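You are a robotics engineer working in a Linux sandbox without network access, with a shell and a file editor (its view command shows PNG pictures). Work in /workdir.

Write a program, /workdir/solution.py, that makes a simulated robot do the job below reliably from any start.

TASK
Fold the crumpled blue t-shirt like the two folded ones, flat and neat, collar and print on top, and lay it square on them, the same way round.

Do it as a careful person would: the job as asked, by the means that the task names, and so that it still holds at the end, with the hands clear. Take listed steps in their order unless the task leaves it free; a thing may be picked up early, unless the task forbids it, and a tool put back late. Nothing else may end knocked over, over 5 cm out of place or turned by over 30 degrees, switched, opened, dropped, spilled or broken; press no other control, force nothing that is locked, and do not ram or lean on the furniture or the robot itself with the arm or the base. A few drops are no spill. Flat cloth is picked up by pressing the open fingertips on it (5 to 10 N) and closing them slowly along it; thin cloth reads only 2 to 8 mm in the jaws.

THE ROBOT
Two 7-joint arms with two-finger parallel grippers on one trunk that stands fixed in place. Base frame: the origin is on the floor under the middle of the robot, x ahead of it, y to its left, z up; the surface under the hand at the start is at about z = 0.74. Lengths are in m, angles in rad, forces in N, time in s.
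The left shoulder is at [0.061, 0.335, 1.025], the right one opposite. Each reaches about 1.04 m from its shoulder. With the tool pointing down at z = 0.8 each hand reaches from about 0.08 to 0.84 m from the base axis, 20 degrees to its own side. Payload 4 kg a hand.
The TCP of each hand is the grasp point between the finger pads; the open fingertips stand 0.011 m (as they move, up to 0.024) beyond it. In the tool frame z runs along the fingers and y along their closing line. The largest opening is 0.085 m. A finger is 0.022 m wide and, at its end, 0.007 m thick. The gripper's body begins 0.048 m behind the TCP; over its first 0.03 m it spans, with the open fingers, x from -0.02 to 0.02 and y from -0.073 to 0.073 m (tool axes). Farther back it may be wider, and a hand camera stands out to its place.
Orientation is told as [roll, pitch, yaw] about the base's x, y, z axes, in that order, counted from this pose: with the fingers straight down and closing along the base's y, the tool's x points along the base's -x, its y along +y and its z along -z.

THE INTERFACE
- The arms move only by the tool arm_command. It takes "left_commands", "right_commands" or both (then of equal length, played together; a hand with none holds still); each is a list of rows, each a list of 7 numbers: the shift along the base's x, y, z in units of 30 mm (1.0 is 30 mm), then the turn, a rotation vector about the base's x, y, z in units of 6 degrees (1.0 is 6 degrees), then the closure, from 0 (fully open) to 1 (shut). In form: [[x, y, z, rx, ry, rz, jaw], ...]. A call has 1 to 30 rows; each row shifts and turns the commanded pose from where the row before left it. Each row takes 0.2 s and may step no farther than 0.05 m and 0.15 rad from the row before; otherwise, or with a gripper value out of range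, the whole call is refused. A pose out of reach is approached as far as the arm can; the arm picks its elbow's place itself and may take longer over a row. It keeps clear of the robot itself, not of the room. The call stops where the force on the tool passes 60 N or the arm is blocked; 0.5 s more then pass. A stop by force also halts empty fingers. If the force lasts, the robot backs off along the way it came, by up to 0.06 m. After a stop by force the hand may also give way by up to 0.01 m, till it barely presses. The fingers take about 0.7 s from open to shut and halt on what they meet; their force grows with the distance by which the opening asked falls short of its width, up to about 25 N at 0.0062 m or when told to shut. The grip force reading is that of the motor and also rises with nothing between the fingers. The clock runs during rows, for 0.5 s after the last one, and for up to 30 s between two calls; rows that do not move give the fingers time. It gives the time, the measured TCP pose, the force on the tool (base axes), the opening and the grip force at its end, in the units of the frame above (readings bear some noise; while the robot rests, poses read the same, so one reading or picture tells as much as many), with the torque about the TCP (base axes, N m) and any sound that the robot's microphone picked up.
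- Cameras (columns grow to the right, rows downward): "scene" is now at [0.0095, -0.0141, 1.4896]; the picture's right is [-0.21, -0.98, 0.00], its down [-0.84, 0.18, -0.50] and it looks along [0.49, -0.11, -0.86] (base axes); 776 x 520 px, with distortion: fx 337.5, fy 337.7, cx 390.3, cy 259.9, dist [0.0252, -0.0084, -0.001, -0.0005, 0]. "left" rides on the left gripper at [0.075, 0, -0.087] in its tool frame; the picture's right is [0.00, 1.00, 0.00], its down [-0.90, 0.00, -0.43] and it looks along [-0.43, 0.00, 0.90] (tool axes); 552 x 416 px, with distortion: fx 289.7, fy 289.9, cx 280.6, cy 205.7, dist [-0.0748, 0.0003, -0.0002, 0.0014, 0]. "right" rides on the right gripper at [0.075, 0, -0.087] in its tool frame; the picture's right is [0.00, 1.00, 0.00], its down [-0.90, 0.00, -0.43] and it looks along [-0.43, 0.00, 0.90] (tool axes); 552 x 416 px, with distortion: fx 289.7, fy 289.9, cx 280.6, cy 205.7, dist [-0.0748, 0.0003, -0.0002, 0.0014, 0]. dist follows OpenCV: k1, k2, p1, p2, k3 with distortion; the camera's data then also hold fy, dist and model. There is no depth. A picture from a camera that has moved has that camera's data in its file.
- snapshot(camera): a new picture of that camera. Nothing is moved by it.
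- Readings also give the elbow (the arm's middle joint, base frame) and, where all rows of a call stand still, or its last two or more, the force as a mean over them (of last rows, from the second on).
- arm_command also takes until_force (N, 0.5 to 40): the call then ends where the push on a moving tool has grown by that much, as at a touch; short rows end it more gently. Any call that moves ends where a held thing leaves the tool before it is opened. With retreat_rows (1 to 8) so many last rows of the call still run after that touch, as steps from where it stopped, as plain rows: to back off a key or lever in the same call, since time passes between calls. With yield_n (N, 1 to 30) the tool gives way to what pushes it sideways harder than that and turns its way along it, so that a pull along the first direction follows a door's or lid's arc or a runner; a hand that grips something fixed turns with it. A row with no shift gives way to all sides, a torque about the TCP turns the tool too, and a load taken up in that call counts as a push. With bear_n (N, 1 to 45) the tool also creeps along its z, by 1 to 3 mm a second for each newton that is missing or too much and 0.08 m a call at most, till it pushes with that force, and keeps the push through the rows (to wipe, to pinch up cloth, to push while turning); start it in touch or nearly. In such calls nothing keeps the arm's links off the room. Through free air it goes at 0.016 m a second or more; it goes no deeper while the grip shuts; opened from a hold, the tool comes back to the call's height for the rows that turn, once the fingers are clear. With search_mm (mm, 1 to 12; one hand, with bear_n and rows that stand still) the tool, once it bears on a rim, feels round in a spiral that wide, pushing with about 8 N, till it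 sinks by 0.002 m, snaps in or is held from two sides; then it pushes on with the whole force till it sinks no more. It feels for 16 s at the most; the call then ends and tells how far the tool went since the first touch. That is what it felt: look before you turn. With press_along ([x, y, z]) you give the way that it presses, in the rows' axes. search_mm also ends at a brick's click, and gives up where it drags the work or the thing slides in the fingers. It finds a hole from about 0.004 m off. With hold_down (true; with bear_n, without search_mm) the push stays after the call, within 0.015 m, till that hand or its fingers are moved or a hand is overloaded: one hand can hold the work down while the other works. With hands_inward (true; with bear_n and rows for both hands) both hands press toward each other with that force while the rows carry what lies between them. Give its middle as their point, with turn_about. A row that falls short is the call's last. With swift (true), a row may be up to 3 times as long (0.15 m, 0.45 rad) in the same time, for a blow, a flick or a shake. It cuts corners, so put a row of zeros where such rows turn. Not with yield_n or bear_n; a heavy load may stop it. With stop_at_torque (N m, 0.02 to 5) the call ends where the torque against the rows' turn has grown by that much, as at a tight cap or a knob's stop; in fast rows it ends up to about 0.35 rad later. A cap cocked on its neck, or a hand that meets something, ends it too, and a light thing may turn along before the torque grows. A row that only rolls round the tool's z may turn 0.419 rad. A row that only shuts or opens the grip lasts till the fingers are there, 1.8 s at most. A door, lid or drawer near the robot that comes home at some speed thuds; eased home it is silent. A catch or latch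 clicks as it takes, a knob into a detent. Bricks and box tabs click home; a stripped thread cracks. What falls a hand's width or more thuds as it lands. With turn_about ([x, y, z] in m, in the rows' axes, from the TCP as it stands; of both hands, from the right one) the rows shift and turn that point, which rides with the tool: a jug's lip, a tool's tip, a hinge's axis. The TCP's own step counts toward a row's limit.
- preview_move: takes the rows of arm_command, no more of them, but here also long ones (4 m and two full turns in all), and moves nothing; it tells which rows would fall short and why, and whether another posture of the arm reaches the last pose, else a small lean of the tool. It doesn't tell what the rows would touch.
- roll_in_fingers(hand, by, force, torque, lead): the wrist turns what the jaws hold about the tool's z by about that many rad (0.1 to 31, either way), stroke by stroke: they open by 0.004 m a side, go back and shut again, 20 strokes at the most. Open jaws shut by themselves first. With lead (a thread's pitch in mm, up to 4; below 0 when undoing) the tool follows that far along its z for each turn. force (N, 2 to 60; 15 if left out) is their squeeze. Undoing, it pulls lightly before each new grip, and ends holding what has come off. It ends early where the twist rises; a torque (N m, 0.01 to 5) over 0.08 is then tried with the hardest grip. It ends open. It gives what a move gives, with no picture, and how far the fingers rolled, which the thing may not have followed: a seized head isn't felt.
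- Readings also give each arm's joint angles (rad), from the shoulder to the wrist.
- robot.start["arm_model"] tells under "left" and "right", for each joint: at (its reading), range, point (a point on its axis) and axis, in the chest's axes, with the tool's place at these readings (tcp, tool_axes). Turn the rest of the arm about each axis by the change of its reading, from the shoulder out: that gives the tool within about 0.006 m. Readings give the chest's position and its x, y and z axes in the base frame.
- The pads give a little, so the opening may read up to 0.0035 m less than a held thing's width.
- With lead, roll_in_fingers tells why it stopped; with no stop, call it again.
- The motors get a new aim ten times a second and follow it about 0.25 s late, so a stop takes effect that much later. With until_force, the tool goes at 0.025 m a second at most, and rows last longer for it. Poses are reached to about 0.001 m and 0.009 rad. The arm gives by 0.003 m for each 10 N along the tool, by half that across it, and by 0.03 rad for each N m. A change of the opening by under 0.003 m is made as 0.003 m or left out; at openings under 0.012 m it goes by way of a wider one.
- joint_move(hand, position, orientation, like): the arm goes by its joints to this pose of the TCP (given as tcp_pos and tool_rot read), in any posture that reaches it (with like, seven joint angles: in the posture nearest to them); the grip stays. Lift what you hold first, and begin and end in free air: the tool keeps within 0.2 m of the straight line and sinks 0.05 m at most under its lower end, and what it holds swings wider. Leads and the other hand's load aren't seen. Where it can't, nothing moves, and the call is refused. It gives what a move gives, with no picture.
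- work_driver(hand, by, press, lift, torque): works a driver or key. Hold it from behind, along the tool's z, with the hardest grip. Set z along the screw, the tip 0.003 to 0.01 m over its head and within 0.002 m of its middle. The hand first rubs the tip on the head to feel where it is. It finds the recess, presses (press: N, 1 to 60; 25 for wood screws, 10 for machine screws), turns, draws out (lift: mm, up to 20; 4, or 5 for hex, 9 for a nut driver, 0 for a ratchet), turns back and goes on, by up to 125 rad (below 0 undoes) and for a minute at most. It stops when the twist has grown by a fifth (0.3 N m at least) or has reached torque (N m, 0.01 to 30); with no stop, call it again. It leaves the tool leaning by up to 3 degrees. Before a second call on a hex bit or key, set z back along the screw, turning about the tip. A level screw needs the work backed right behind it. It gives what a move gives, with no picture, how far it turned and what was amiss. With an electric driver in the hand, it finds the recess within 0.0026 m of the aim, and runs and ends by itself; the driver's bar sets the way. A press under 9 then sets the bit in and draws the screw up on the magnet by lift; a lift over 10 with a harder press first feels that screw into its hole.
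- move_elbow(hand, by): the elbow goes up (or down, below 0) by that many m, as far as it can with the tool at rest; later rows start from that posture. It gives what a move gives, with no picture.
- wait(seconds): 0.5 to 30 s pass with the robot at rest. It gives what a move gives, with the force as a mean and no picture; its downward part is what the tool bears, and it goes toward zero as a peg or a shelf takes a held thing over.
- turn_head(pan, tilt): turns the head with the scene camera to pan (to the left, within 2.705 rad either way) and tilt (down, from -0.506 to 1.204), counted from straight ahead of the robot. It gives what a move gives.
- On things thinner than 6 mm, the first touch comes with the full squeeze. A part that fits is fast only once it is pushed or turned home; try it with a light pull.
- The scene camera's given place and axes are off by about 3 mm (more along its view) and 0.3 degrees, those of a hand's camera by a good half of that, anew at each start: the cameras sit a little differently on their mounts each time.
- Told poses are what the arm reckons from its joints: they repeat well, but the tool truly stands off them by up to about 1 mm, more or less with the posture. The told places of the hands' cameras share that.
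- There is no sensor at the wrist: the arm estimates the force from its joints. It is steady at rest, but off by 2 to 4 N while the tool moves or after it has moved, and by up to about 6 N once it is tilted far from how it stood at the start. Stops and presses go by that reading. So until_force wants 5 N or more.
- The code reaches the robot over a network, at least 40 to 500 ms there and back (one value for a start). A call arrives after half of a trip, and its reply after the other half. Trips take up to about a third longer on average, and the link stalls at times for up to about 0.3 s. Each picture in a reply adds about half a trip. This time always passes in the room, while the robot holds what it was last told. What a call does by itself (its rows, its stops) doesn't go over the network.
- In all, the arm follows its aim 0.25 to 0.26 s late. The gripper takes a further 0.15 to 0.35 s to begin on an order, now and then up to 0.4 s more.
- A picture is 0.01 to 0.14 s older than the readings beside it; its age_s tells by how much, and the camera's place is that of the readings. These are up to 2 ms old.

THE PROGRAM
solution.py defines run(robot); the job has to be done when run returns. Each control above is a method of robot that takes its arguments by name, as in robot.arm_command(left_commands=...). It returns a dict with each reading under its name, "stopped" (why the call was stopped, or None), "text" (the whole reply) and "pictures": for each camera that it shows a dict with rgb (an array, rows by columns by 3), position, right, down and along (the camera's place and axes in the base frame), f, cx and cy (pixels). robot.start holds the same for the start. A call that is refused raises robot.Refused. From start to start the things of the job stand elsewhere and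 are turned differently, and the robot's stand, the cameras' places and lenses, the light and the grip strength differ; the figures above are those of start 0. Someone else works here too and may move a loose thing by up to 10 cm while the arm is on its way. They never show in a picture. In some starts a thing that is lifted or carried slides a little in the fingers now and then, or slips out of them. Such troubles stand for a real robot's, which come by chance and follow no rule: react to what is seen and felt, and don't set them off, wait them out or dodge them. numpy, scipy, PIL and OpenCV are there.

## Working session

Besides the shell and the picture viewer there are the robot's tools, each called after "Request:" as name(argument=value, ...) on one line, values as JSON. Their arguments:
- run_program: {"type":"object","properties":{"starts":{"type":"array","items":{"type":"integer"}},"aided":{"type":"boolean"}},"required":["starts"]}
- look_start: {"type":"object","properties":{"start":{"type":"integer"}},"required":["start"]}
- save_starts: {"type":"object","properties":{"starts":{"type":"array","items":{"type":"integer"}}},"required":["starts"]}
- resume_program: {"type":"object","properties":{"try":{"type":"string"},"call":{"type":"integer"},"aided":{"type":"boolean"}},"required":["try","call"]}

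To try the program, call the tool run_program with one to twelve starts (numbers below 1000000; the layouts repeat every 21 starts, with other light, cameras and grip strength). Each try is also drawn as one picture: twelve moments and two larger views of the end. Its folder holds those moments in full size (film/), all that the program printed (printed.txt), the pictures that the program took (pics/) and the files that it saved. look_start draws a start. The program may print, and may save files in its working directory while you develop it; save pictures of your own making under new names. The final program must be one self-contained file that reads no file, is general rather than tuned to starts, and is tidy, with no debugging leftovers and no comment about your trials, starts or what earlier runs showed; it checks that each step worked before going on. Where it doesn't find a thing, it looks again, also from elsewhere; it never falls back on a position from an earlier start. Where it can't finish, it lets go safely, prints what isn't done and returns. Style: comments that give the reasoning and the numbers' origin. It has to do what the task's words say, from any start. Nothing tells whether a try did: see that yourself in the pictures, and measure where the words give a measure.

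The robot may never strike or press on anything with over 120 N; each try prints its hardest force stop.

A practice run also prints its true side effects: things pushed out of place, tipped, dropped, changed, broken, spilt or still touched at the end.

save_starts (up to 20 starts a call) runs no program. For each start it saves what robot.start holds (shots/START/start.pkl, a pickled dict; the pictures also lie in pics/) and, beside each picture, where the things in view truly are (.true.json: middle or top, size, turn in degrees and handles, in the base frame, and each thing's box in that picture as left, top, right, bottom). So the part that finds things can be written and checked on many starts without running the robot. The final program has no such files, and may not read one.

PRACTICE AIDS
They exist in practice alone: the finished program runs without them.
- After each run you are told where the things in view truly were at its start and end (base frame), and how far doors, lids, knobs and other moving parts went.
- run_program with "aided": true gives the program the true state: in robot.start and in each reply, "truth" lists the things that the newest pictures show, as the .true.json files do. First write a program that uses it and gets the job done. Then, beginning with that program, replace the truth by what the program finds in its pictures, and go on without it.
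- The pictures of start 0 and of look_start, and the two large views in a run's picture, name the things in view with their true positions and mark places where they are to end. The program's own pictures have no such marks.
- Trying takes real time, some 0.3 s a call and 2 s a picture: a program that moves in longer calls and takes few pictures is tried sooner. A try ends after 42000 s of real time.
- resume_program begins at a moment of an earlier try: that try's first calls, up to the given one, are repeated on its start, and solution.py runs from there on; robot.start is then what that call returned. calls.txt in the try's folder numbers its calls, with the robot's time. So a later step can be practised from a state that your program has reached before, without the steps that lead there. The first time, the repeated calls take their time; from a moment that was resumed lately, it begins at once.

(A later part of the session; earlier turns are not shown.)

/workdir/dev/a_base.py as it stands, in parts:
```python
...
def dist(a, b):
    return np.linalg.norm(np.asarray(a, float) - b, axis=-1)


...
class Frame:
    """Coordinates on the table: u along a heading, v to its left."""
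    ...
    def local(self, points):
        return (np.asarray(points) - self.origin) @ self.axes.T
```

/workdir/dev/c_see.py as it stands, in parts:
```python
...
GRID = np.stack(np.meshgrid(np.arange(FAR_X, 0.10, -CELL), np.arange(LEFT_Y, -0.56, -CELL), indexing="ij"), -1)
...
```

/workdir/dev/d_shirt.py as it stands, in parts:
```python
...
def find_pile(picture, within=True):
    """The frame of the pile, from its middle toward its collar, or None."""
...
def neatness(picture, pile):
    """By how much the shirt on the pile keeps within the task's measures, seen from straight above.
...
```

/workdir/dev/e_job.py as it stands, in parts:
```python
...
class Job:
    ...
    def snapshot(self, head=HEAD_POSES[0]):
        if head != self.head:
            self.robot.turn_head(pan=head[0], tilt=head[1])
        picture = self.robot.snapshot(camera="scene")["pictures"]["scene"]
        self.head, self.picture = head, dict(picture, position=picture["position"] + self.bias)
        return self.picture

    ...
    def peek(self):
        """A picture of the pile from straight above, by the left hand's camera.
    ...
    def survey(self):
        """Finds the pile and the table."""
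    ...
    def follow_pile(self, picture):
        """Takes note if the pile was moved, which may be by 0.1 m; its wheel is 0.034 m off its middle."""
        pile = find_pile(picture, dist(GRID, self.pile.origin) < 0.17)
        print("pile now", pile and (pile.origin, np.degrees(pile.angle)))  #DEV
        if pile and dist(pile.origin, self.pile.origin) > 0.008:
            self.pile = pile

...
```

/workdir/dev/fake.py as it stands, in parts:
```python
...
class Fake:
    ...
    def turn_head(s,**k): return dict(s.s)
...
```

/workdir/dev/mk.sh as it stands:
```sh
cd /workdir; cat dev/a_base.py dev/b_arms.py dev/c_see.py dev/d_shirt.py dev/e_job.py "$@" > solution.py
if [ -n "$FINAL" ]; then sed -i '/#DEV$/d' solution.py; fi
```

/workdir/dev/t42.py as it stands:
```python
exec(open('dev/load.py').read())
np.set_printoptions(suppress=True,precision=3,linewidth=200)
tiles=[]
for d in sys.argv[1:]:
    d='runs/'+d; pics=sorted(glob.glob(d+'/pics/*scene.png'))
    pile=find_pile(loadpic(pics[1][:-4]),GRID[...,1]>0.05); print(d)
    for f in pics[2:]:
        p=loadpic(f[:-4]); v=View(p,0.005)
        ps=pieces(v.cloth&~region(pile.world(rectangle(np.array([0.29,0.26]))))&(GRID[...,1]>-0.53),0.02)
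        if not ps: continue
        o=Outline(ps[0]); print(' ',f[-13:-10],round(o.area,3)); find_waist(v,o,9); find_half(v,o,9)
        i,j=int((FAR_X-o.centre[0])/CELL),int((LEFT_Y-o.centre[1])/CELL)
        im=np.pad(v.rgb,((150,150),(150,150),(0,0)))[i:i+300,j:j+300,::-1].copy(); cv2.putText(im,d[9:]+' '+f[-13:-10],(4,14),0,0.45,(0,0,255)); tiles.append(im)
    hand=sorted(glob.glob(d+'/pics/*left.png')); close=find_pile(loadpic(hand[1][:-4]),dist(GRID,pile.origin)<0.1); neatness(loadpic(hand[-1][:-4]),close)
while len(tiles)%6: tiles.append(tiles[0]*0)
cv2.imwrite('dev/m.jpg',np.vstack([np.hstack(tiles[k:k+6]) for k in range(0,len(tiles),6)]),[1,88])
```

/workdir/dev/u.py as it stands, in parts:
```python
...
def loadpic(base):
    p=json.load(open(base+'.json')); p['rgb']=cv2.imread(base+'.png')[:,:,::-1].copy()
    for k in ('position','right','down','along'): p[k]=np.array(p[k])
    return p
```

View /workdir/runs/037_start126004/film.png

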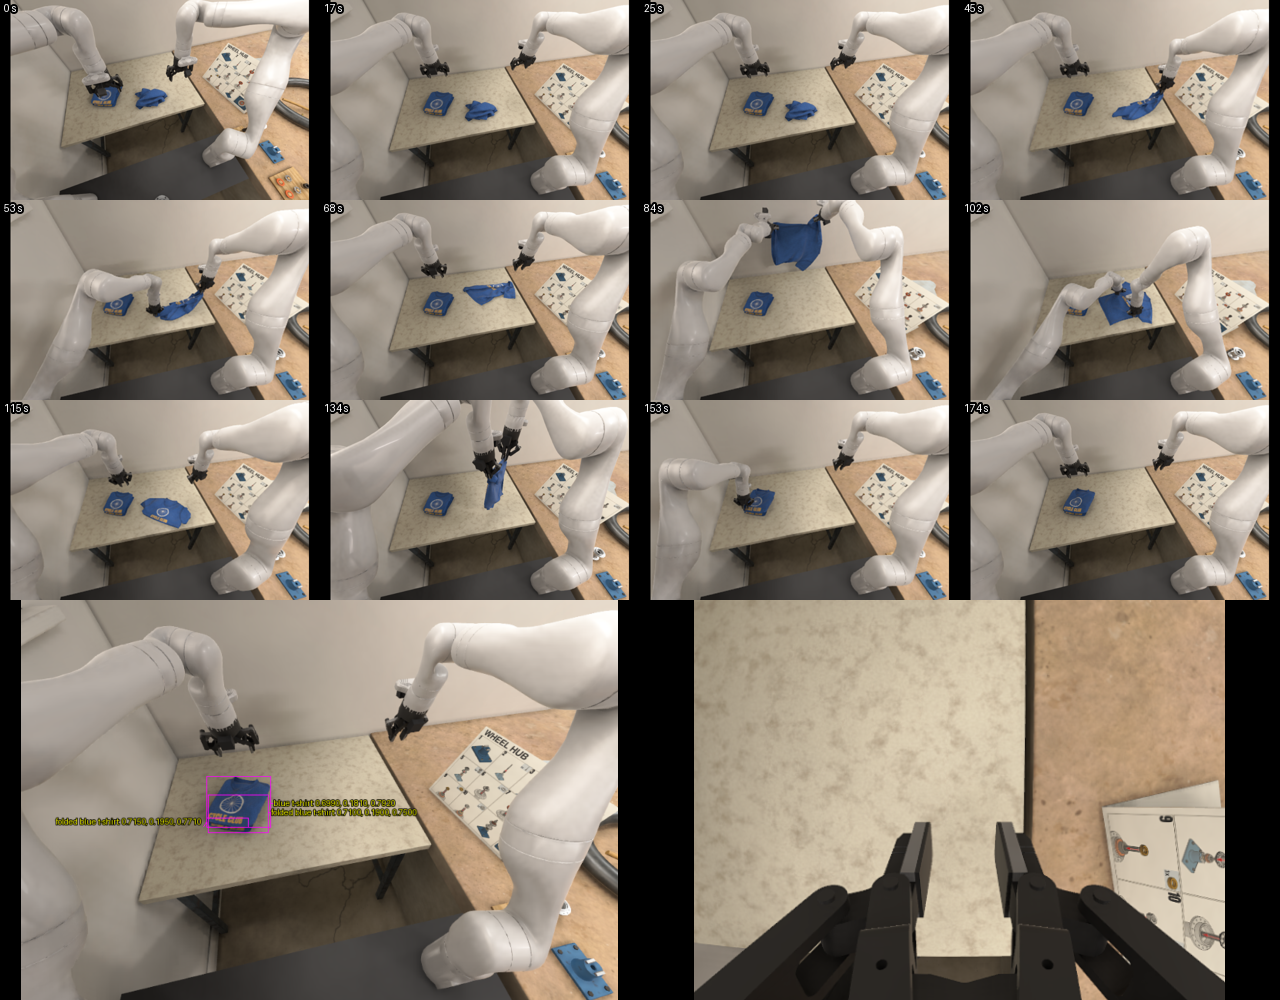

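```bash
cd /workdir && sed -n 655,1119p solution.py
```

```text
    def peek(self):
        """A picture of the pile from straight above, by the left hand's camera.

        The lean puts the pile in the upper half of the picture, clear of the open fingers. Near
        the robot the hand can lean less, so the eye is 0.025 m ahead, to keep the far corner in view.
        """
        arms, eye, facing = self.arms, above(self.pile.origin + [0.025, 0], 0.43), 1.0
        stance = np.r_[0.22 * toward(facing), facing]
        stance = choose_stances(arms.last(), {"left": eye - tool_rotation(stance).apply(HAND_CAMERA)},
                                {"left": facing}, arms.wall, lean=stance[:2])["left"]
        arms.to({"left": eye - tool_rotation(stance).apply(HAND_CAMERA)}, 0.5, opening=JAWS, stances={"left": stance})
        arms.run()
        picture = self.robot.snapshot(camera="left")["pictures"]["left"]
        self.park(["left"])
        return picture

    def survey(self):
        """Finds the pile and the table."""
        for hand in ("right", "left"):
            self.arms.swing_to(hand, PARK[hand], PARK_STANCE, PARK_JOINTS[hand])
        self.pile = self.search(find_pile)
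        if self.pile is None:
            raise GiveUp("the pile of folded shirts is not in sight")
        self.front = self.search(lambda picture: front_edge(picture, self.pile.origin[0]), fresh=False)
        if self.front is None:
            raise GiveUp("the table's front edge is not in sight")
        self.arms.wall = self.front + TABLE_DEPTH
        self.far = min(self.arms.wall - 0.07, 0.98)     # the fingertips keep off the wall and within reach
        # The scene camera's mounting error misplaces things by up to 0.01 m. The hand's camera is
        # nearer and truer, so the pile as it sees it corrects all later pictures.
        close = find_pile(self.peek(), dist(GRID, self.pile.origin) < 0.1)
        if close and dist(close.origin, self.pile.origin) < 0.018 and abs(close.angle - self.pile.angle) < 0.05:
            self.bias[:2], self.pile = close.origin - self.pile.origin, close

    def follow_pile(self, picture):
        """Takes note if the pile was moved, which may be by 0.1 m; its wheel is 0.034 m off its middle."""
        pile = find_pile(picture, dist(GRID, self.pile.origin) < 0.17)
        if pile and dist(pile.origin, self.pile.origin) > 0.008:
            self.pile = pile

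    def find_shirt(self, picture):
        """The outline of the largest piece of cloth beside the pile, or None."""
        self.view = View(picture, 0.005)
        corners = self.pile.world(rectangle(FOLDED + [0.016, 0.027]))   # the lower shirt lies a little askew
        box = np.vstack([corners, [seen_on_table(picture, above(c, PILE_HEIGHT)) for c in corners]])
        hidden = region(cv2.convexHull(box.astype("f4"))[:, 0])
        parts = pieces(self.view.cloth & ~hidden & (GRID[..., 1] > RIGHT_EDGE - 0.05), 0.004)
        return Outline(parts[0]) if parts else None

    def look(self):
        shirt = self.search(self.find_shirt)
        if shirt is None:
            raise Setback("the shirt is not in sight")
        return shirt

    # ------------------------------------------------------------ gripping and carrying

    def off_pile(self, point):
        """The distance from the pile's edge."""
        return dist(np.maximum(np.abs(self.pile.local(point)) - FOLDED / 2, 0), 0)

    def has_room(self, point):
        """Whether this point is on the table, with room for the open fingers."""
        return (self.front + 0.01 < point[0] < self.far + 0.01 and point[1] > RIGHT_EDGE - 0.01
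                and self.off_pile(point) > 0.03)

    def in_reach(self, ends):
        """Whether the left and the right hand get to these two points; leaning, each reaches 1 m along the table."""
        return all(self.has_room(end) and dist(end, SHOULDER_AT[h][:2]) < 0.99 for h, end in zip(HANDS, ends))

    def holding(self):
        """The hands with cloth in them: empty jaws shut to 0, the thinnest pinch reads 0.0016 m."""
        return [h for h in HANDS if self.arms.pose[h][6] == 0 and self.arms.opening(h) > 0.0008]

    def play(self, hands=(), **options):
        """Plays the queued moves; these hands must then hold the cloth."""
        if not self.arms.run(**options):
            raise Setback("a move was cut short")
        if not set(hands) <= set(self.holding()):
            raise Setback("the cloth is not in the fingers")

    def pinch(self, spots, facings, free=False, gap=PINCH_GAP, floor=0.0):
        """Presses the open fingertips on the cloth and gathers it into a ridge along the facing."""
        arms = self.arms
        stances = choose_stances(arms.last(), {h: above(spots[h], floor) for h in spots}, facings, arms.wall,
                                 level=True, free=free)

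        def step(height, **how):
            # A leaning finger touches with the corner of its tip, 0.01 m off its middle.
            arms.to({h: above(spots[h], floor + height + 0.010 * np.sin(dist(stances[h][:2], 0))) for h in spots},
                    stances=stances, **how)

        step(0.06, speed=0.6, opening=gap)
        if min(map(self.off_pile, spots.values())) < 0.13:
            # The pile may have been moved by 0.1 m since the last look, so here the hand feels its way.
            self.play()
            step(0.011, rows=2)
            self.play(until_force=15)
        else:
            step(0.011, rows=1)
        # The arm gives by 0.003 m for 10 N, so 0.001 to 0.003 m too deep is the 5 to 10 N that cloth needs.
        for height in (-0.002, -0.003):
            step(height, rows=1)
        for opening, height in zip(np.linspace(gap, 0.013, 4)[1:], (-0.001, -0.003, -0.001)):
            step(height, rows=1, opening=opening)
        arms.by(spots, 0, rows=1, opening=0.0)
        self.play(spots)
        # Fingers that rub on the table may halt before they squeeze with their 20 N or more. They go
        # on at a new order, which has to differ by over 0.003 m; failing that, they take a run-up.
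        for ajar in (0.004, 0.007):
            slack = [h for h in spots if arms.reading[h + "_grasp_force"] < 18]
            if slack:
                for opening in (ajar, 0.0):
                    arms.by(slack, 0, rows=1, opening=opening)
                self.play(spots)

    def pinch_corners(self, corners):
        self.pinch({h: c.point + INSET * c.inward for h, c in corners.items()},
                   {h: heading(c.inward) for h, c in corners.items()}, free=True)

    def span(self):
        return dist(self.arms.tip("left"), self.arms.tip("right"))

    def carry(self, tips, **how):
        """Takes both hands to these points. They turn with the line between them, which stays taut."""
        ends = [np.array([t[h] for h in HANDS]) for t in ({h: self.arms.tip(h) for h in HANDS}, tips)]
        lines = [left - right for left, right in ends]
        turn = wrap(heading(lines[1]) - heading(lines[0]))
        count = int(abs(turn) / 0.45) + 1       # within such a step the line shortens by under 3 %
        for part in np.arange(1, count + 1) / count:
            middle = (1 - part) * ends[0].mean(0) + part * ends[1].mean(0)
            first, last = Rotation.from_rotvec([[0, 0, part * turn], [0, 0, (part - 1) * turn]]).apply(lines)
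            line = (1 - part) * first + part * last
            self.arms.to({"left": middle + line / 2, "right": middle - line / 2}, turn=turn / count, **how)

    def let_go(self, hands, away=(0, 0), gap=PINCH_GAP, rise=0.06):
        self.arms.by(hands, 0, rows=1, opening=gap)
        self.arms.by(hands, np.r_[away, 0.03], rows=1)
        self.arms.by(hands, [0, 0, rise], rows=1)

    def put_down(self, hands):
        arms = self.arms
        if hands:
            arms.to({h: above(arms.tip(h), min(arms.tip(h)[2] - TABLE, 0.025)) for h in hands})
            self.let_go(hands)

    def park(self, hands=HANDS):
        """Ends the queued moves with the hands out of the view and the elbows straight up.

        Along a path an elbow creeps sideways, toward the wall or the other arm, and stays there.
        """
        arms = self.arms
        arms.to({h: PARK[h] for h in hands}, 0.6, stances={h: PARK_STANCE for h in hands})
        there = arms.run()
        if not there:       # a move by the joints has to begin in free air
            arms.by(hands, [0, 0, 0.1], opening=PINCH_GAP)
            arms.run()
        for hand in hands:
            if not there or dist(arms.reading[hand + "_joint angles"], PARK_JOINTS[hand]) > 0.2:
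                arms.swing_to(hand, PARK[hand], PARK_STANCE, PARK_JOINTS[hand])

    def clear(self):
        """Lays down what the hands hold, in the middle of the table if it is aloft, and parks them."""
        arms, held = self.arms, self.holding()
        if any(arms.tip(h)[2] > TABLE + PILE_HEIGHT for h in held):
            # Both hands rise and leave the pile side by side; then there is room to park an empty one.
            for aside in (0, min(-0.1 - arms.tip("right")[1], 0)):
                arms.to({h: above(arms.tip(h) + [0, aside, 0], 0.4) for h in HANDS})
            if len(held) == 1:
                self.park([other(held[0])])
            tips = np.array([arms.tip(h)[:2] for h in held])
            tips += [max(self.front + 0.25, 0.5), MIDDLE_Y] - tips.mean(0)
            for ahead, height in ((0.1, 0.4), (0.1, 0.22), (-0.12, 0.025)):     # at 45 degrees it lies out long
                arms.to({h: above(tip + [ahead, 0], height) for h, tip in zip(held, tips)})
        self.put_down(held)
        arms.by(HANDS, [0, 0, 0.05], opening=PINCH_GAP)
        self.park()

    # ------------------------------------------------------------ spreading

    def take_ends(self, shirt):
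        """Takes the heap by two far-apart corners.

        The right hand lifts it by a tip. What then hangs lowest is the corner of the shirt that is
        farthest from there; laid down toward the right, the shirt trails it at its left end.
        """
        arms = self.arms
        if dist(arms.tip("left"), PARK["left"]) > 0.02:
            self.park()
        badge = find_print(self.view, shirt.mask)
        collar = [badge.world((COLLAR[0] - WHEEL_U, v)) for v in (-COLLAR[1], COLLAR[1])] if badge else []

        def rank(corner):       # in reach first, then sharp; a point of the collar counts as sharper
            beyond = max(dist(corner.point, SHOULDER_AT["right"][:2]) - 0.83, 0)
            on_collar = any(dist(point, corner.point) < 0.03 for point in collar)
            return 5 * (not self.has_room(corner.point)) + 10 * beyond + corner.angle - 1.5 * on_collar

        corners = sorted(shirt.corners(widest=3), key=rank)
        tip = corners[self.misses // 2 % len(corners)]      # after two misses the next best one is tried
        self.misses += 1
        self.pinch({"right": tip.point + INSET * tip.inward}, {"right": 0.0}, free=True)
        self.misses = 0
        # The shirt's diagonal is about 0.5 m, so from that height its end just touches the table.
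        x = max(self.front + 0.17, 0.48)
        arms.by(["right"], [0, 0, 0.1])
        arms.to({"right": above((x, -0.03), 0.51)}, 0.4, turn=-arms.last()["right"][5])
        arms.by(["right"], [0, -0.01, -0.01], rows=1)
        arms.to({"right": above((x, -0.12), 0.40)}, 0.4)
        arms.to({"right": above((x, -0.41), 0.16)}, 0.4)
        self.play(["right"])
        cloth = self.look().points
        end = cloth[np.argmax(cloth[:, 1])]
        inward = unit(cloth[dist(cloth, end) < 0.03].mean(0) - end)
        self.pinch({"left": end + INSET * inward}, {"left": 0.0}, free=True)

    def stretch_and_lay(self):
        """Lifts the shirt, draws it taut between the hands, and lays it down away from the robot."""
        def hold(ahead, height, span, **how):
            x = min(max(self.front + 0.05, 0.42) + ahead, self.far)
            self.carry({"left": above((x, MIDDLE_Y + span / 2), height),
                        "right": above((x, MIDDLE_Y - span / 2), height)}, **how)

        hold(0, 0.42, min(self.span() + 0.01, 0.5), speed=0.35)
        self.play(HANDS)
        hold(0, 0.42, 0.54, speed=0.05)     # no two points of the shirt are farther apart than this
        self.arms.run(until_force=5)        # the least that stands out from the force reading's noise
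        self.play(HANDS)
        span = self.span() - 0.015
        drop = np.clip(0.79 - span, 0.3, 0.42)      # the wider it is held, the less far it hangs
        hold(0.01, drop, span)
        hold(drop + 0.03, 0.04, span)
        self.play(HANDS)

    def open_up(self, shirt):
        """Spreads the heap till a side lies free; if none does, a hand changes over to the lowest corner."""
        def lowest(outline):
            return min(outline.corners(), key=lambda c: c.point[0] + (not self.has_room(c.point)))

        def loose(sleeve):      # hung from a sleeve, the shirt has its collar flapped over
            return all(dist(sleeve.point, self.arms.tip(h)[:2]) > 0.06 for h in HANDS)

        self.take_ends(shirt)
        self.stretch_and_lay()
        for hand in HANDS:
            shirt = self.look()
            if any(loose(sleeve) for _, _, sleeve in find_sides(shirt, self.in_reach, 14)):
                break
            across = lowest(shirt).point[1] - MIDDLE_Y
            nearer = "left" if across > 0 else "right"
            if self.span() > 0.45 and abs(across) < 0.18:
                hand = other(nearer)    # held by its diagonal, the shirt has a side from the nearer hand to there
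            elif abs(across) > 0.15:
                hand = nearer           # the other hand doesn't get that far
            self.put_down([hand])
            self.play()
            self.pinch_corners({hand: lowest(self.look())})
            self.stretch_and_lay()
        self.put_down(HANDS)
        self.park()

    def lay_by_side(self, shirt, sides):
        """Hangs the shirt from one side, where it falls open like a sheet, and lays it flat, print up.

        Drawn toward the side that is held, it keeps its face up; drawn the other way, it turns over.
        Toward the robot it comes out smoother, so the near side is best kept and the far one turned.
        """
        # Half the print covers 300 to 1000 cells that aren't blue; a flap brings 150 over from below.
        print_up = (morph(shirt.mask, cv2.MORPH_ERODE, 0.004) & ~self.view.blue).sum() > 200
        weight = 15 if print_up else -15
        _, hem, sleeve = min(sides, key=lambda side: side[0] + weight * (side[1].point[0] + side[2].point[0]))
        hem_hand, to_hem = ("left", 1) if hem.point[1] > sleeve.point[1] else ("right", -1)
        self.pinch_corners({hem_hand: hem, other(hem_hand): sleeve})
        left, right = (self.arms.tip(h)[:2] for h in HANDS)
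        outward = np.copysign(1, leftward(left - right) @ (shirt.centre - right))
        way = outward if print_up else -outward     # along x
        if not print_up and self.tried["lay"] == 1:     # till it has once lain flat, a flap may hide the print
            way = -1

        def hold(x, height, tilt, **how):
            # The pinches are 0.307 m apart on the cloth. The sleeve stands out from the side, so the
            # hem's hand is lower by tilt while the shirt hangs, and lags behind once it lies.
            lag = 0.045 - 1.1 * tilt
            width = np.sqrt(0.307 ** 2 - lag ** 2 - tilt ** 2)
            y = MIDDLE_Y - 0.115 * to_hem
            self.carry({other(hem_hand): above((x, y), height),
                        hem_hand: above((x - way * lag, y + to_hem * width), height - tilt)}, **how)

        # The shirt is 0.49 m from tip to tip. The hands go 0.53 m, which draws it smooth at the end.
        near = max(self.front + 0.04, 0.31) if way < 0 else np.clip(self.front - 0.02, 0.35, 0.5)
        start, end = (near, min(near + 0.53, self.far - 0.01))[::int(way)]
        self.arms.by(HANDS, [0, 0, 0.1])
        if way > 0:
            hold(start + 0.04, 0.33, 0.02)
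        hold(start, 0.5, 0.025)
        self.play(HANDS)
        hold(start + 0.01 * way, 0.48, 0.025, rows=2)
        hold(end - 0.12 * way, 0.11, 0.02)
        hold(end, 0.015, 0)
        self.play(HANDS)
        self.let_go(HANDS)
        self.park()

    # ------------------------------------------------------------ folding

    def half_place(self):
        """Where the crease is to lie: beside the pile, with the collar to the far right.

        There the left hand gets to the near end of the right fold, and the right one to its far end.
        """
        place = Frame((max(self.front + 0.11, 0.45), 0), -0.65)
        left_side = place.world([(0, ARMPIT[1]), SLEEVE - (CREASE_U, 0)])[:, 1].max()
        pile_side = self.pile.world(rectangle(FOLDED))[:, 1].min()
        return Frame(place.origin + [0, min(pile_side - 0.035 - left_side, -0.04)], place.angle)

    def halve(self, ends):
        """Hangs the shirt from its middle fold and lays it down toward the crease, the collar on top."""
        across = heading(ends[0] - ends[1])
        self.pinch(dict(zip(HANDS, ends)), dict.fromkeys(HANDS, across), free=True)
        place = self.half_place()

        def hold(frame, u, height, width=0.146, **how):     # 0.003 m more than the cloth has keeps it taut
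            self.carry({h: above(frame.world((u, v)), height) for h, v in zip(HANDS, (width, -width))}, **how)

        # The upper half hangs 0.23 m. It touches down 0.05 m too far out and is drawn smooth from there.
        hold(Frame(np.mean(ends, 0), across - np.pi / 2), 0, 0.2, dist(*ends) / 2)
        hold(place, 0.29, 0.27)
        self.play(HANDS)
        hold(place, 0.28, 0.22, speed=0.2)
        hold(place, 0.22, 0.17, speed=0.2)
        lean = 0.4 * place.axes[0]      # fingers that point along the cloth lay the crease over
        hold(place, 0.04, 0.035, speed=0.2, lean=lean)
        hold(place, 0, 0.012, speed=0.15, lean=lean)
        self.play(HANDS)
        self.let_go(HANDS, -0.02 * place.axes[0], gap=0.03)
        self.park()

    def fold_onto_pile(self, ends):
        """Hangs the halved shirt from its right fold and lays it on the pile in an S.

        The right side hangs down behind the rest and ends up under it. Going left and down at 45
        degrees lays the left side on the pile; coming back lays the middle over both.
        """
        if abs(heading(ends[1] - ends[0]) - self.half_place().angle) > 0.7:
            raise Setback("the halved shirt lies turned")
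        along = heading(ends[1] - ends[0])
        self.pinch(dict(zip(HANDS, ends)), dict.fromkeys(HANDS, along), gap=0.045)
        if self.arms.opening("right") < 0.004:      # one layer: the hem under the shoulder was missed
            self.let_go(["right"], gap=0.05, rise=0.01)
            self.pinch({"right": ends[1]}, {"right": along}, gap=0.05, floor=-0.001)

        def hold(line, back, height, **how):
            """Holds the fold taut, so far left of this line and so high over the pile's top."""
            self.carry({h: above(line.world((u, back)), PILE_HEIGHT + height)
                        for h, u in zip(HANDS, (-0.003, dist(*ends) + 0.003))}, **how)

        # The left sleeve's tip hangs 0.346 m below the fold.
        self.arms.by(HANDS, [0, 0, 0.05])
        hold(Frame(ends[0], along), 0.06, 0.25)
        hold(Frame(ends[0], along), 0.04, 0.37)
        self.play(HANDS)
        self.follow_pile(self.snapshot())
        # Let go, the bunched cloth opens out by 0.006 m at the crease and by 0.013 m at the fold.
        edge = Frame(self.pile.world(np.array([FOLD_ENDS[0] + 0.006, 0.013]) - FOLDED / 2), self.pile.angle)
        hold(edge, 0, 0.37, speed=0.25)
        self.stacked = True
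        self.play(HANDS)
        # On the way left, back and height add up to the cloth's length from the fold to where it
        # would meet this line again: twice the packet's width, less 0.02 m for the two bends.
        length = 2 * FOLDED[1] - 0.02
        hold(edge, length - 0.35, 0.35, rows=3)
        hold(edge, length - 0.16, 0.16, speed=0.2)
        hold(edge, 0.15, 0.155, speed=0.15)
        lean = 0.3 * edge.axes[1]
        hold(edge, 0.03, 0.045, speed=0.2, lean=lean)
        hold(edge, 0, 0.016, speed=0.15, lean=lean)
        self.play(HANDS)
        self.stackings += 1
        self.let_go(HANDS, -0.02 * edge.axes[1], gap=0.03, rise=0.08)
        self.park()

    def pat_flat(self):
        """Presses the springy bends down; friction between the layers then keeps them low."""
        for spot in self.pile.world(BULGES):
            self.arms.to({"left": above(spot, PILE_HEIGHT + 0.07)}, opening=0.015)
            self.arms.by(["left"], [0, 0, -0.061], 0.15)    # pressed, the twelve layers are 0.009 m thick
            self.play()
            self.arms.by(["left"], [0, 0, 0.061])
        self.park(["left"])

    def take_off_pile(self):
        """Takes the shirt back to the table by its waist, so that the collar trails and comes to lie free.

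        Facing left, the hand leans its wrist away from the side wall.
        """
        self.pinch({"left": self.pile.world((-0.06, -0.02))}, {"left": 1.2}, floor=PILE_HEIGHT + 0.003)
        self.arms.by(["left"], [0, 0, 0.1])
        self.play(["left"])
        self.tried.clear()
        self.clear()

    # ------------------------------------------------------------ deciding

    def advance(self, shirt):
        """Takes the latest step that the shirt's shape allows; if that keeps failing, starts afresh.

        Each shape has seven or eight measures, so a misfit of that size means that all are just
        tolerable. The leeway grows with each attempt, so that a small flaw cannot hold the job up.
        """
        tried, grace = self.tried, max(self.fresh_starts - 1, 0)
        half = tried["halve"] and tried["stack"] < 2 and find_half(self.view, shirt, 9 + grace)
        waist = tried["halve"] < 2 and find_waist(self.view, shirt, 2 + 2 * tried["lay"] + grace)
        sides = tried["lay"] < 3 and find_sides(shirt, self.in_reach, 20)
        if half and self.in_reach(half):
            tried["stack"] += 1
            self.fold_onto_pile(half)
            self.pat_flat()
        elif waist and self.in_reach(waist):
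            tried["halve"] += 1
            self.halve(waist)
        elif sides:
            tried["lay"] += 1
            self.lay_by_side(shirt, sides)
        else:
            tried.clear()
            self.fresh_starts += 1
            self.open_up(shirt)

    def lies_neatly(self):
        """Measures the shirt on the pile. At first it has to keep 0.007 m within the task's measures."""
        margin = neatness(self.peek(), self.pile)
        print(f"The shirt is on the pile, with {1000 * margin:.0f} mm to spare.")
        return margin >= max(0.01 - 0.003 * self.stackings, 0)

    def work(self):
        self.survey()
        for _ in range(ROUNDS):
            try:
                shirt = self.find_shirt(self.snapshot())
                # A heap covers 0.03 m2; with less than half of that beside the pile, the shirt is on it.
                self.stacked &= shirt is None or shirt.area < 0.015
                if not self.stacked:
                    self.follow_pile(self.picture)
                    shirt = self.search(self.find_shirt, fresh=False)
                    if shirt is None:
                        raise GiveUp("the shirt is not in sight")
                    self.advance(shirt)
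                elif self.lies_neatly():
                    return
                elif self.stackings < STACKINGS:
                    self.take_off_pile()
                else:
                    raise GiveUp("the shirt is on the pile, but not neat")
            except (Setback, self.robot.Refused) as trouble:
                print("Setback:", trouble)
                self.clear()
        raise GiveUp("the shirt is not folded on the pile")


def run(robot):
    job = Job(robot)
    try:
        job.work()
    except GiveUp as reason:
        print("Not done:", reason)
        job.clear()
```

```bash
cd /workdir && cat dev/load.py; ls runs/037_start126004/pics | grep png; grep -n "def find_pile" -A50 solution.py; grep -n "^FOLDED\|^WHEEL_BELOW\|^PILE_HEIGHT" solution.py
```

```text
import sys,glob,json,time,pickle,re; sys.path.insert(0,'dev')
exec(''.join(open(f'dev/{n}.py').read() for n in ('a_base','b_arms','c_see','d_shirt')))
from u import loadpic
np.set_printoptions(suppress=True,precision=4,linewidth=200)
def px(q): return tuple(np.round(([LEFT_Y,FAR_X]-np.asarray(q)[::-1])/CELL).astype(int).tolist())
000_left.png
000_right.png
000_scene.png
006_scene.png
009_left.png
014_scene.png
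022_scene.png
030_scene.png
032_scene.png
042_scene.png
053_scene.png
059_scene.png
076_scene.png
079_left.png
484:def find_pile(picture, within=True):
485-    """The frame of the pile, from its middle toward its collar, or None."""
486-    view = View(picture, PILE_HEIGHT)
487-    for _ in range(2):      # the loose shirt may show its wheel too, but not in a clean rectangle
488-        badge = find_print(view, within)
489-        if badge is None:
490-            return None
491-        pile = Frame(badge.world((WHEEL_BELOW_MIDDLE, 0)), badge.angle)
492-        top, near, around = (region(pile.world(rectangle(FOLDED + extra))) for extra in (-0.03, 0.08, 0.12))
493-        if view.cloth[top].mean() > 0.7 and view.cloth[around & ~near].mean() < 0.25:
494-            return pile
495-        within = within & (dist(GRID, badge.origin) > WHEEL_RADIUS)
496-    return None
497-
498-
499-def find_sides(outline, in_reach, leeway):
500-    """The sides of the shirt that lie free, each as its misfit, its hem corner and its sleeve tip.
501-
502-    From the hem the outline runs straight to the notch of the armpit and then round the cuff.
503-    The lengths are those of the flat outline, less a tenth for cloth that lies loosely.
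504-    """
505-    def depth(part, way):
506-        return way * (part - part[0]) @ leftward(unit(part[-1] - part[0]))
507-
508-    if outline.area < 0.075:    # less than half of the flat shirt's 0.14 m2 is still a heap
509-        return []
510-    sides = []
511-    for (hem, sleeve), way in itertools.product(itertools.permutations(outline.corners(widest=2.5), 2), (1, -1)):
512-        steps = way * (sleeve.index - hem.index) % len(outline.edge)
513-        if not (0.28 < steps * CELL < 0.46 and in_reach(sorted((hem.point, sleeve.point), key=lambda p: -p[1]))):
514-            continue
515-        path = outline.edge[(hem.index + way * np.arange(steps + 1)) % len(outline.edge)]
516-        notch = int(np.clip(np.argmax(depth(path, way)), 5, steps - 5))
517-        error = misfit([(dist(hem.point, sleeve.point), 0.30, 0.025),
518-                        (notch * CELL, 0.22, 0.025),                                # the side seam
519-                        (np.abs(depth(path[:notch], way)).max(), 0.004, 0.008),     # its bow
520-                        (depth(path, way)[notch], 0.06, 0.015),                     # depth of the armpit
521-                        ((steps - notch) * CELL, 0.128, 0.02),                      # round the cuff
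522-                        (-depth(path[notch:], way).min(), 0.018, 0.01),             # the cuff's corner
523-                        (hem.angle, 1.9, 0.25),
524-                        (sleeve.angle, 1.9, 0.25)])
525-        if error < leeway:
526-            sides.append((error, hem, sleeve))
527-    return sides
528-
529-
530-def find_waist(view, outline, leeway):
531-    """For a shirt that lies open and print up: the left and right end of its middle fold. Else None.
532-
533-    Ridges shift the cloth about, so each side is fitted by itself, from its sleeve to its hem.
534-    """
437:FOLDED, WHEEL_BELOW_MIDDLE, PILE_HEIGHT = np.array([0.229, 0.189]), 0.034, 0.041
```

```bash
cd /workdir && cat > dev/t50.py <<'EOF'
exec(open('dev/fin.py').read().split('rows=[]')[0])
TRUE={'036_start63014':(0.589,0.249,-98),'036_start73515':(0.523,0.208,-96),'036_start84017':(0.524,0.228,-67),'036_start94516':(0.688,0.196,-114),
'037_start105000':(0.44,0.208,-90),'037_start115505':(0.685,0.242,-82),'037_start126004':(0.715,0.195,-109),'037_start136512':(0.491,0.255,-87)}
for k,t in TRUE.items():
    d='runs/'+k; true=Frame(t[:2],np.radians(t[2]+90))
    pics=sorted(glob.glob(d+'/pics/*scene.png')); hand=sorted(glob.glob(d+'/pics/*left.png'))
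    pile=find_pile(loadpic(pics[1][:-4])); close=find_pile(loadpic(hand[1][:-4]),dist(GRID,pile.origin)<0.1)
    print(k,'scene',true.local(pile.origin),round(np.degrees(pile.angle-true.angle),1),'hand',true.local(close.origin),round(np.degrees(close.angle-true.angle),1),'dist',round(float(dist(close.origin,pile.origin)),4),'dang',round(close.angle-pile.angle,3))
    bias=np.zeros(3)
    if dist(close.origin,pile.origin)<0.018 and abs(close.angle-pile.angle)<0.05: bias[:2]=close.origin-pile.origin; pile=close
    else: print('   NOT CORRECTED')
    out=[]
    for f in pics[2:]:
        p=loadpic(f[:-4]); p=dict(p,position=p['position']+bias)
        q=find_pile(p,dist(GRID,pile.origin)<0.17)
        out.append((f[-13:-10],None if q is None else (true.local(q.origin)*1000).round().astype(int).tolist()))
    print('   ',out)
    with contextlib.redirect_stdout(io.StringIO()):
        m=[neatness(loadpic(f[:-4]),true) for f in hand[2:]]
    print('    margin in the true frame',np.round(m,4))
EOF
python3 dev/t50.py
```

```text
036_start63014 scene [-0.0045 -0.0067] -0.4 hand [0.0015 0.0014] -0.1 dist 0.0101 dang 0.006
    [('014', [1, 1]), ('022', [1, 1]), ('029', [1, 1]), ('031', [1, 1]), ('040', [1, 1]), ('050', [1, 1]), ('055', [1, 1]), ('075', [24, 18])]
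    margin in the true frame [0.0123]
036_start73515 scene [-0.0012 -0.0004] -0.5 hand [0.0036 0.002 ] 0.3 dist 0.0054 dang 0.013
    [('014', [4, 2]), ('021', [4, 2]), ('028', [4, 2]), ('030', [4, 2]), ('039', [4, 2]), ('049', [4, 2]), ('054', [4, 1]), ('074', [21, 16])]
    margin in the true frame [0.0133]
036_start84017 scene [ 0.0029 -0.0008] -0.2 hand [0.0038 0.0032] 0.3 dist 0.0042 dang 0.009
    [('014', [4, 3]), ('020', [4, 3]), ('027', [4, 3]), ('029', [4, 3]), ('038', [4, 3]), ('048', [4, 3]), ('052', [4, 3]), ('072', [32, 10])]
    margin in the true frame [0.0095]
036_start94516 scene [0.002  0.0046] -0.7 hand [0.0028 0.0031] -0.2 dist 0.0017 dang 0.01
    [('014', [2, 4]), ('023', [2, 4]), ('033', [2, 4]), ('035', [2, 4]), ('044', [2, 4]), ('054', [2, 4]), ('060', [2, 4]), ('077', [22, 31])]
    margin in the true frame [0.0071]
037_start105000 scene [ 0.001  -0.0031] -0.1 hand [0.005  0.0032] 0.3 dist 0.0074 dang 0.008
    [('015', [5, 4]), ('019', [5, 4]), ('027', [5, 5]), ('031', [5, 4]), ('040', [5, 5]), ('050', [5, 5]), ('054', [5, 4]), ('073', [38, 8])]
    margin in the true frame [0.0095]
037_start115505 scene [-0.0012  0.0078] -0.3 hand [0.0019 0.0016] 0.2 dist 0.0069 dang 0.009
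    [('013', [2, 1]), ('017', [2, 1]), ('026', [2, 1]), ('028', [2, 1]), ('037', [2, 2]), ('047', [2, 1]), ('052', [2, 1]), ('058', [2, 1]), ('060', [2, 1]), ('068', None), ('070', None), ('082', [2, 1]), ('093', [2, 1]), ('113', [2, 1]), ('118', [2, 1]), ('125', [2, 1]), ('127', [2, 1]), ('134', [2, 1]), ('142', [2, 1]), ('147', [2, 1]), ('166', [37, 12])]
    margin in the true frame [0.0129]
037_start126004 scene [-0.0076 -0.0147] -0.7 hand [0.0049 0.0046] -0.3 dist 0.023 dang 0.007
   NOT CORRECTED
    [('014', [-8, -15]), ('022', [-7, -14]), ('030', [-7, -14]), ('032', [-8, -14]), ('042', [-7, -14]), ('053', [-7, -13]), ('059', [-8, -15]), ('076', [10, -4])]
    margin in the true frame [0.0069]
037_start136512 scene [-0.0023 -0.0016] -0.2 hand [ 0.0029 -0.    ] 0.6 dist 0.0055 dang 0.015
    [('014', [3, 1]), ('020', [4, 0]), ('029', [4, 0]), ('031', [3, 1]), ('038', [4, 0]), ('050', [3, 1]), ('057', [4, 0]), ('077', [34, 14])]
    margin in the true frame [0.0094]
```

```bash
cd /workdir && python3 dev/t42.py 037_start115505 2>&1 | tail -40; grep -n "0.018 and abs" -B6 -A3 dev/e_job.py
```

```text
runs/037_start115505
  013 0.035
  017 0.053
  026 0.089
  028 0.088
  037 0.13
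waist [[0.8591567592210073, -0.13205623298515926], [0.591219424004762, -0.20163398694131257]] -75.4 seen [ 0.277  0.13   0.003  0.003  0.085 -0.003  0.06 ] error 1.7
  047 0.079
half [ 0.564 -0.016] -32.9 seen [ 0.103  0.007  0.241 -0.027  0.009  0.097  0.164  0.155] error 13.5 area 0.079
  052 0.063
half [ 0.648 -0.417] 48.9 seen [ 0.074  0.014  0.184 -0.002  0.245  0.364  0.113  0.171] error 963.5 area 0.0629
  058 0.09
half [ 0.957 -0.316] 171.2 seen [ 0.004  0.003  0.225  0.015 -0.031  0.187  0.132  0.29 ] error 208.1 area 0.0904
  060 0.085
  068 0.119
  070 0.113
  082 0.091
half [ 0.917 -0.142] -176.1 seen [ 0.113  0.002  0.241 -0.054  0.     0.     0.314  0.196] error 212.7 area 0.0905
  093 0.133
waist [[0.5751305513139163, -0.20463152035967322], [0.8581993031975853, -0.2649672674550074]] 78.0 seen [ 0.289  0.133  0.002  0.003  0.087  0.002 -0.035] error 2.3
  113 0.073
half [ 0.595 -0.011] -40.1 seen [ 0.087  0.003  0.224  0.043 -0.01   0.137  0.182  0.158] error 28.3 area 0.0735
  118 0.06
  125 0.093
half [ 0.937 -0.291] 176.0 seen [0.008 0.005 0.192 0.018 0.014 0.025 0.159 0.318] error 230.8 area 0.0927
  127 0.089
  134 0.132
waist [[0.8604079311658881, -0.13631550203348405], [0.5858107243978011, -0.1974272647007424]] -77.5 seen [0.281 0.132 0.003 0.003 0.075 0.004 0.007] error 0.6
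  142 0.078
half [ 0.582 -0.013] -36.9 seen [ 0.092  0.006  0.236 -0.009 -0.003  0.09   0.156  0.16 ] error 3.0 area 0.0776
  147 0.089
packet u -0.111 0.121 v -0.099 0.096 wheel [0.007 0.007] margins [19 32 28 18 22 13 18 21 20 13 24 14]
81-        self.arms.wall = self.front + TABLE_DEPTH
82-        self.far = min(self.arms.wall - 0.07, 0.98)     # the fingertips keep off the wall and within reach
83-        # The scene camera's mounting error misplaces things by up to 0.01 m. The hand's camera is
84-        # nearer and truer, so the pile as it sees it corrects all later pictures.
85-        close = find_pile(self.peek(), dist(GRID, self.pile.origin) < 0.1)
86-        print("pile", self.pile.origin, np.degrees(self.pile.angle), "front", self.front, "close", close and (close.origin, np.degrees(close.angle)))  #DEV
87:        if close and dist(close.origin, self.pile.origin) < 0.018 and abs(close.angle - self.pile.angle) < 0.05:
88-            self.bias[:2], self.pile = close.origin - self.pile.origin, close
89-
90-    def follow_pile(self, picture):
```

View /workdir/dev/m.jpg

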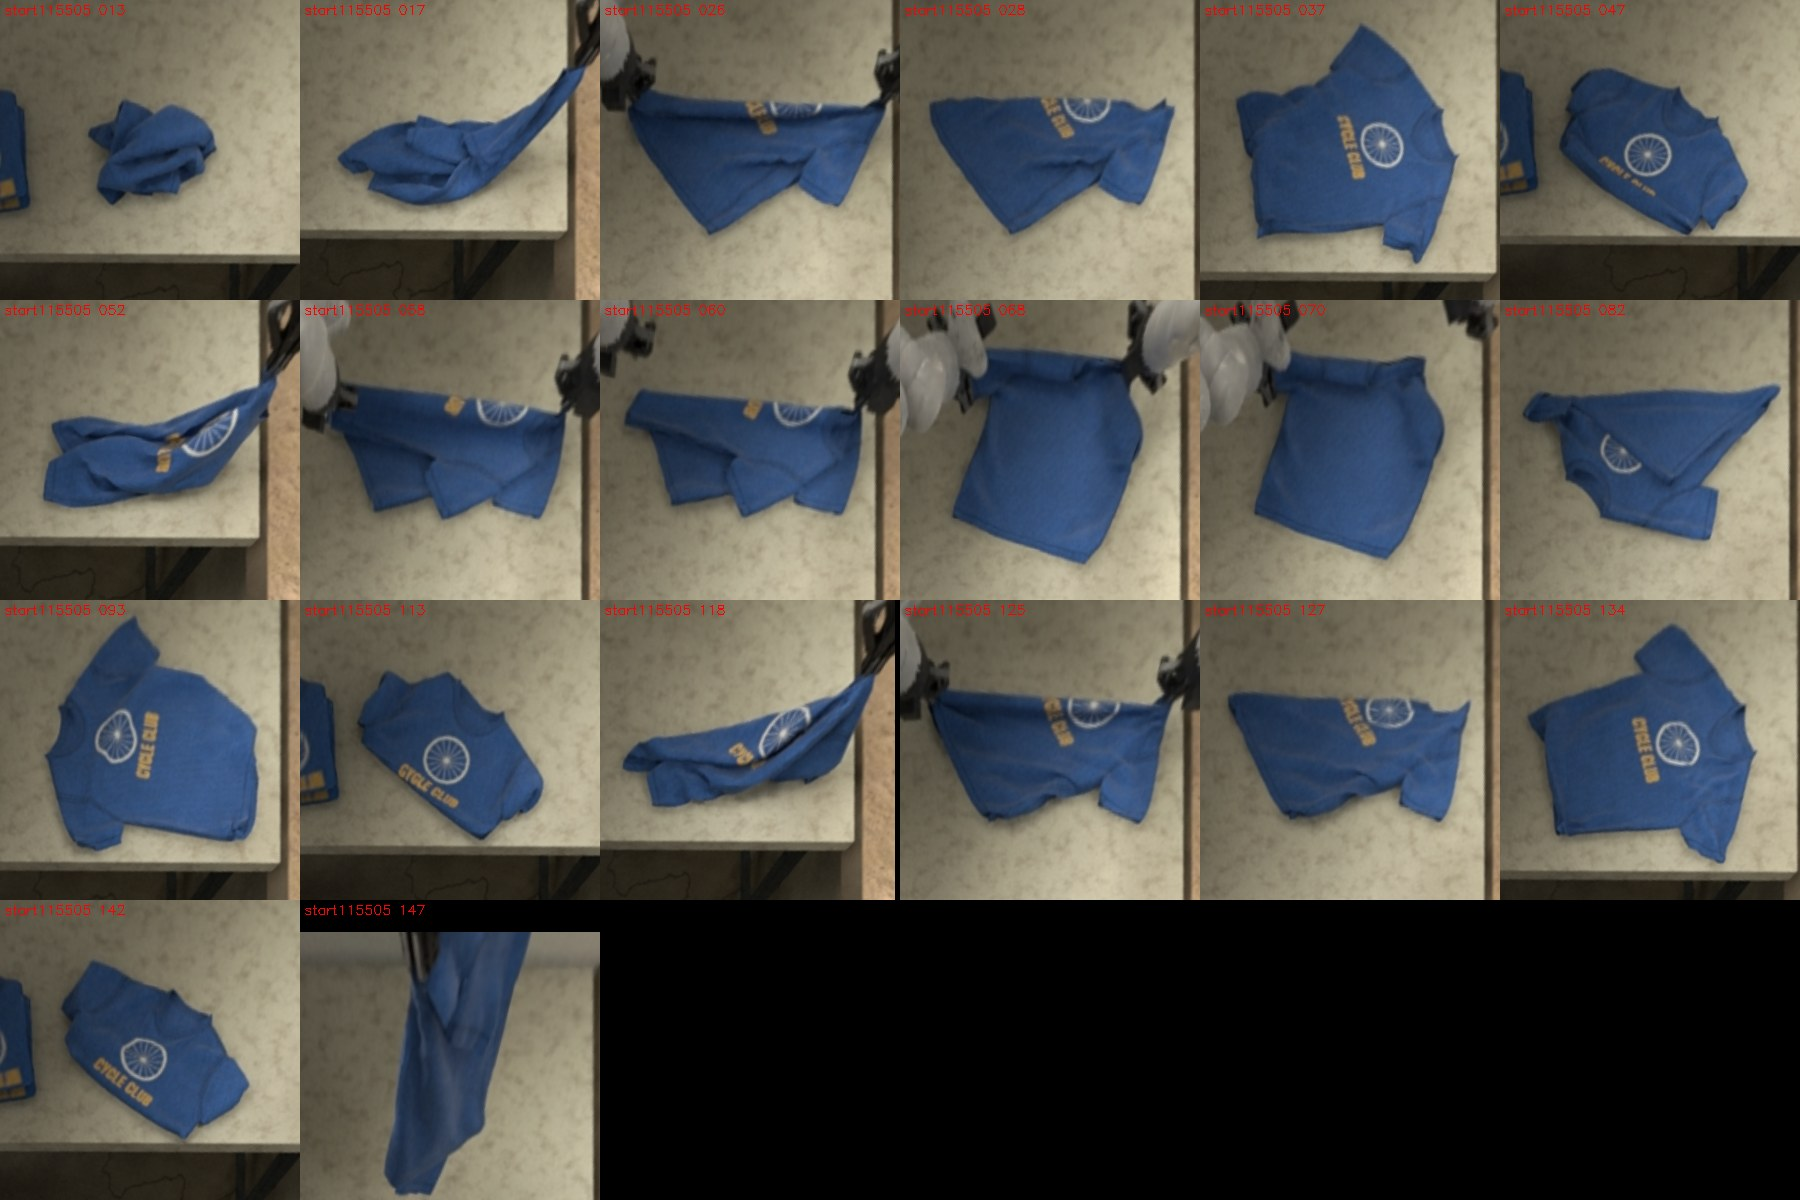

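```bash
cd /workdir && python3 - <<'EOF'
p='dev/e_job.py'; s=open(p).read()
old=s[s.index("        # The scene camera's mounting error misplaces things by up to 0.01 m."):s.index("    def follow_pile")]
new='''        # The scene camera's mounting error misplaces things by 0.01 to 0.02 m. The hand's camera is nearer
        # and truer, so the pile as it sees it corrects all later pictures, unless it was moved meanwhile.
        around = dist(GRID, self.pile.origin) < 0.1
        close, again = find_pile(self.peek(), around), find_pile(self.snapshot(self.head), around)
        print("pile", self.pile.origin, np.degrees(self.pile.angle), "front", self.front, "close", close and (close.origin, np.degrees(close.angle)))  #DEV
        if close and again and dist(again.origin, self.pile.origin) < 0.005 and abs(close.angle - again.angle) < 0.05:
            self.bias[:2], self.pile = close.origin - again.origin, close

'''
open(p,'w').write(s.replace(old,new))
EOF
FINAL=1 sh dev/mk.sh; diff dev/final_036.py solution.py; python3 -m py_compile solution.py && awk 'length>120' solution.py | wc -l
cat > dev/t51.py <<'EOF'
"""Replays the survey of the built program on saved pictures."""
import sys,glob; sys.path.insert(0,'.'); sys.path.insert(0,'dev')
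import numpy as np, solution as S
from u import loadpic
from unittest import mock
TRUE={'036_start63014':(0.589,0.249,-98),'036_start73515':(0.523,0.208,-96),'036_start84017':(0.524,0.228,-67),'036_start94516':(0.688,0.196,-114),
'037_start105000':(0.44,0.208,-90),'037_start115505':(0.685,0.242,-82),'037_start126004':(0.715,0.195,-109),'037_start136512':(0.491,0.255,-87)}
for k,t in TRUE.items():
    d='runs/'+k; true=S.Frame(t[:2],np.radians(t[2]+90))
    pics=iter(sorted(glob.glob(d+'/pics/*scene.png'))[1:]); hand=sorted(glob.glob(d+'/pics/*left.png'))
    robot=mock.Mock(); robot.snapshot=lambda camera:{'pictures':{'scene':loadpic(next(pics)[:-4])}}
    with mock.patch.object(S,'Arms'): job=S.Job(robot)
    job.peek=lambda:loadpic(hand[1][:-4]); job.survey(); first=job.pile.origin.copy()
    job.follow_pile(job.snapshot())
    print(k,'bias',(job.bias*1000).round(1),'pile error',(true.local(job.pile.origin)*1000).round(1),'kept',np.allclose(first,job.pile.origin),'turns',robot.turn_head.call_count)
EOF
python3 dev/t51.py
```

```text
683,687c683,688
<         # The scene camera's mounting error misplaces things by up to 0.01 m. The hand's camera is
<         # nearer and truer, so the pile as it sees it corrects all later pictures.
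<         close = find_pile(self.peek(), dist(GRID, self.pile.origin) < 0.1)
<         if close and dist(close.origin, self.pile.origin) < 0.018 and abs(close.angle - self.pile.angle) < 0.05:
<             self.bias[:2], self.pile = close.origin - self.pile.origin, close
---
>         # The scene camera's mounting error misplaces things by 0.01 to 0.02 m. The hand's camera is nearer
>         # and truer, so the pile as it sees it corrects all later pictures, unless it was moved meanwhile.
>         around = dist(GRID, self.pile.origin) < 0.1
>         close, again = find_pile(self.peek(), around), find_pile(self.snapshot(self.head), around)
>         if close and again and dist(again.origin, self.pile.origin) < 0.005 and abs(close.angle - again.angle) < 0.05:
>             self.bias[:2], self.pile = close.origin - again.origin, close
0
036_start63014 bias [7.  7.1 0. ] pile error [1.5 1.4] kept True turns 1
036_start73515 bias [5.  1.8 0. ] pile error [3.6 2. ] kept True turns 1
036_start84017 bias [-0.1  4.3  0. ] pile error [3.8 3.2] kept True turns 1
036_start94516 bias [ 0.1 -1.8  0. ] pile error [2.8 3.1] kept True turns 1
037_start105000 bias [4.2 5.5 0. ] pile error [5.  3.2] kept True turns 1
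037_start115505 bias [ 4.  -5.7  0. ] pile error [1.9 1.6] kept True turns 1
037_start126004 bias [18.  14.1  0. ] pile error [4.9 4.6] kept True turns 1
037_start136512 bias [5.  2.5 0. ] pile error [ 2.9 -0. ] kept True turns 1
```

```bash
cd /workdir && cp solution.py dev/final_038.py && rm -rf __pycache__
```

```text
(no output)
```

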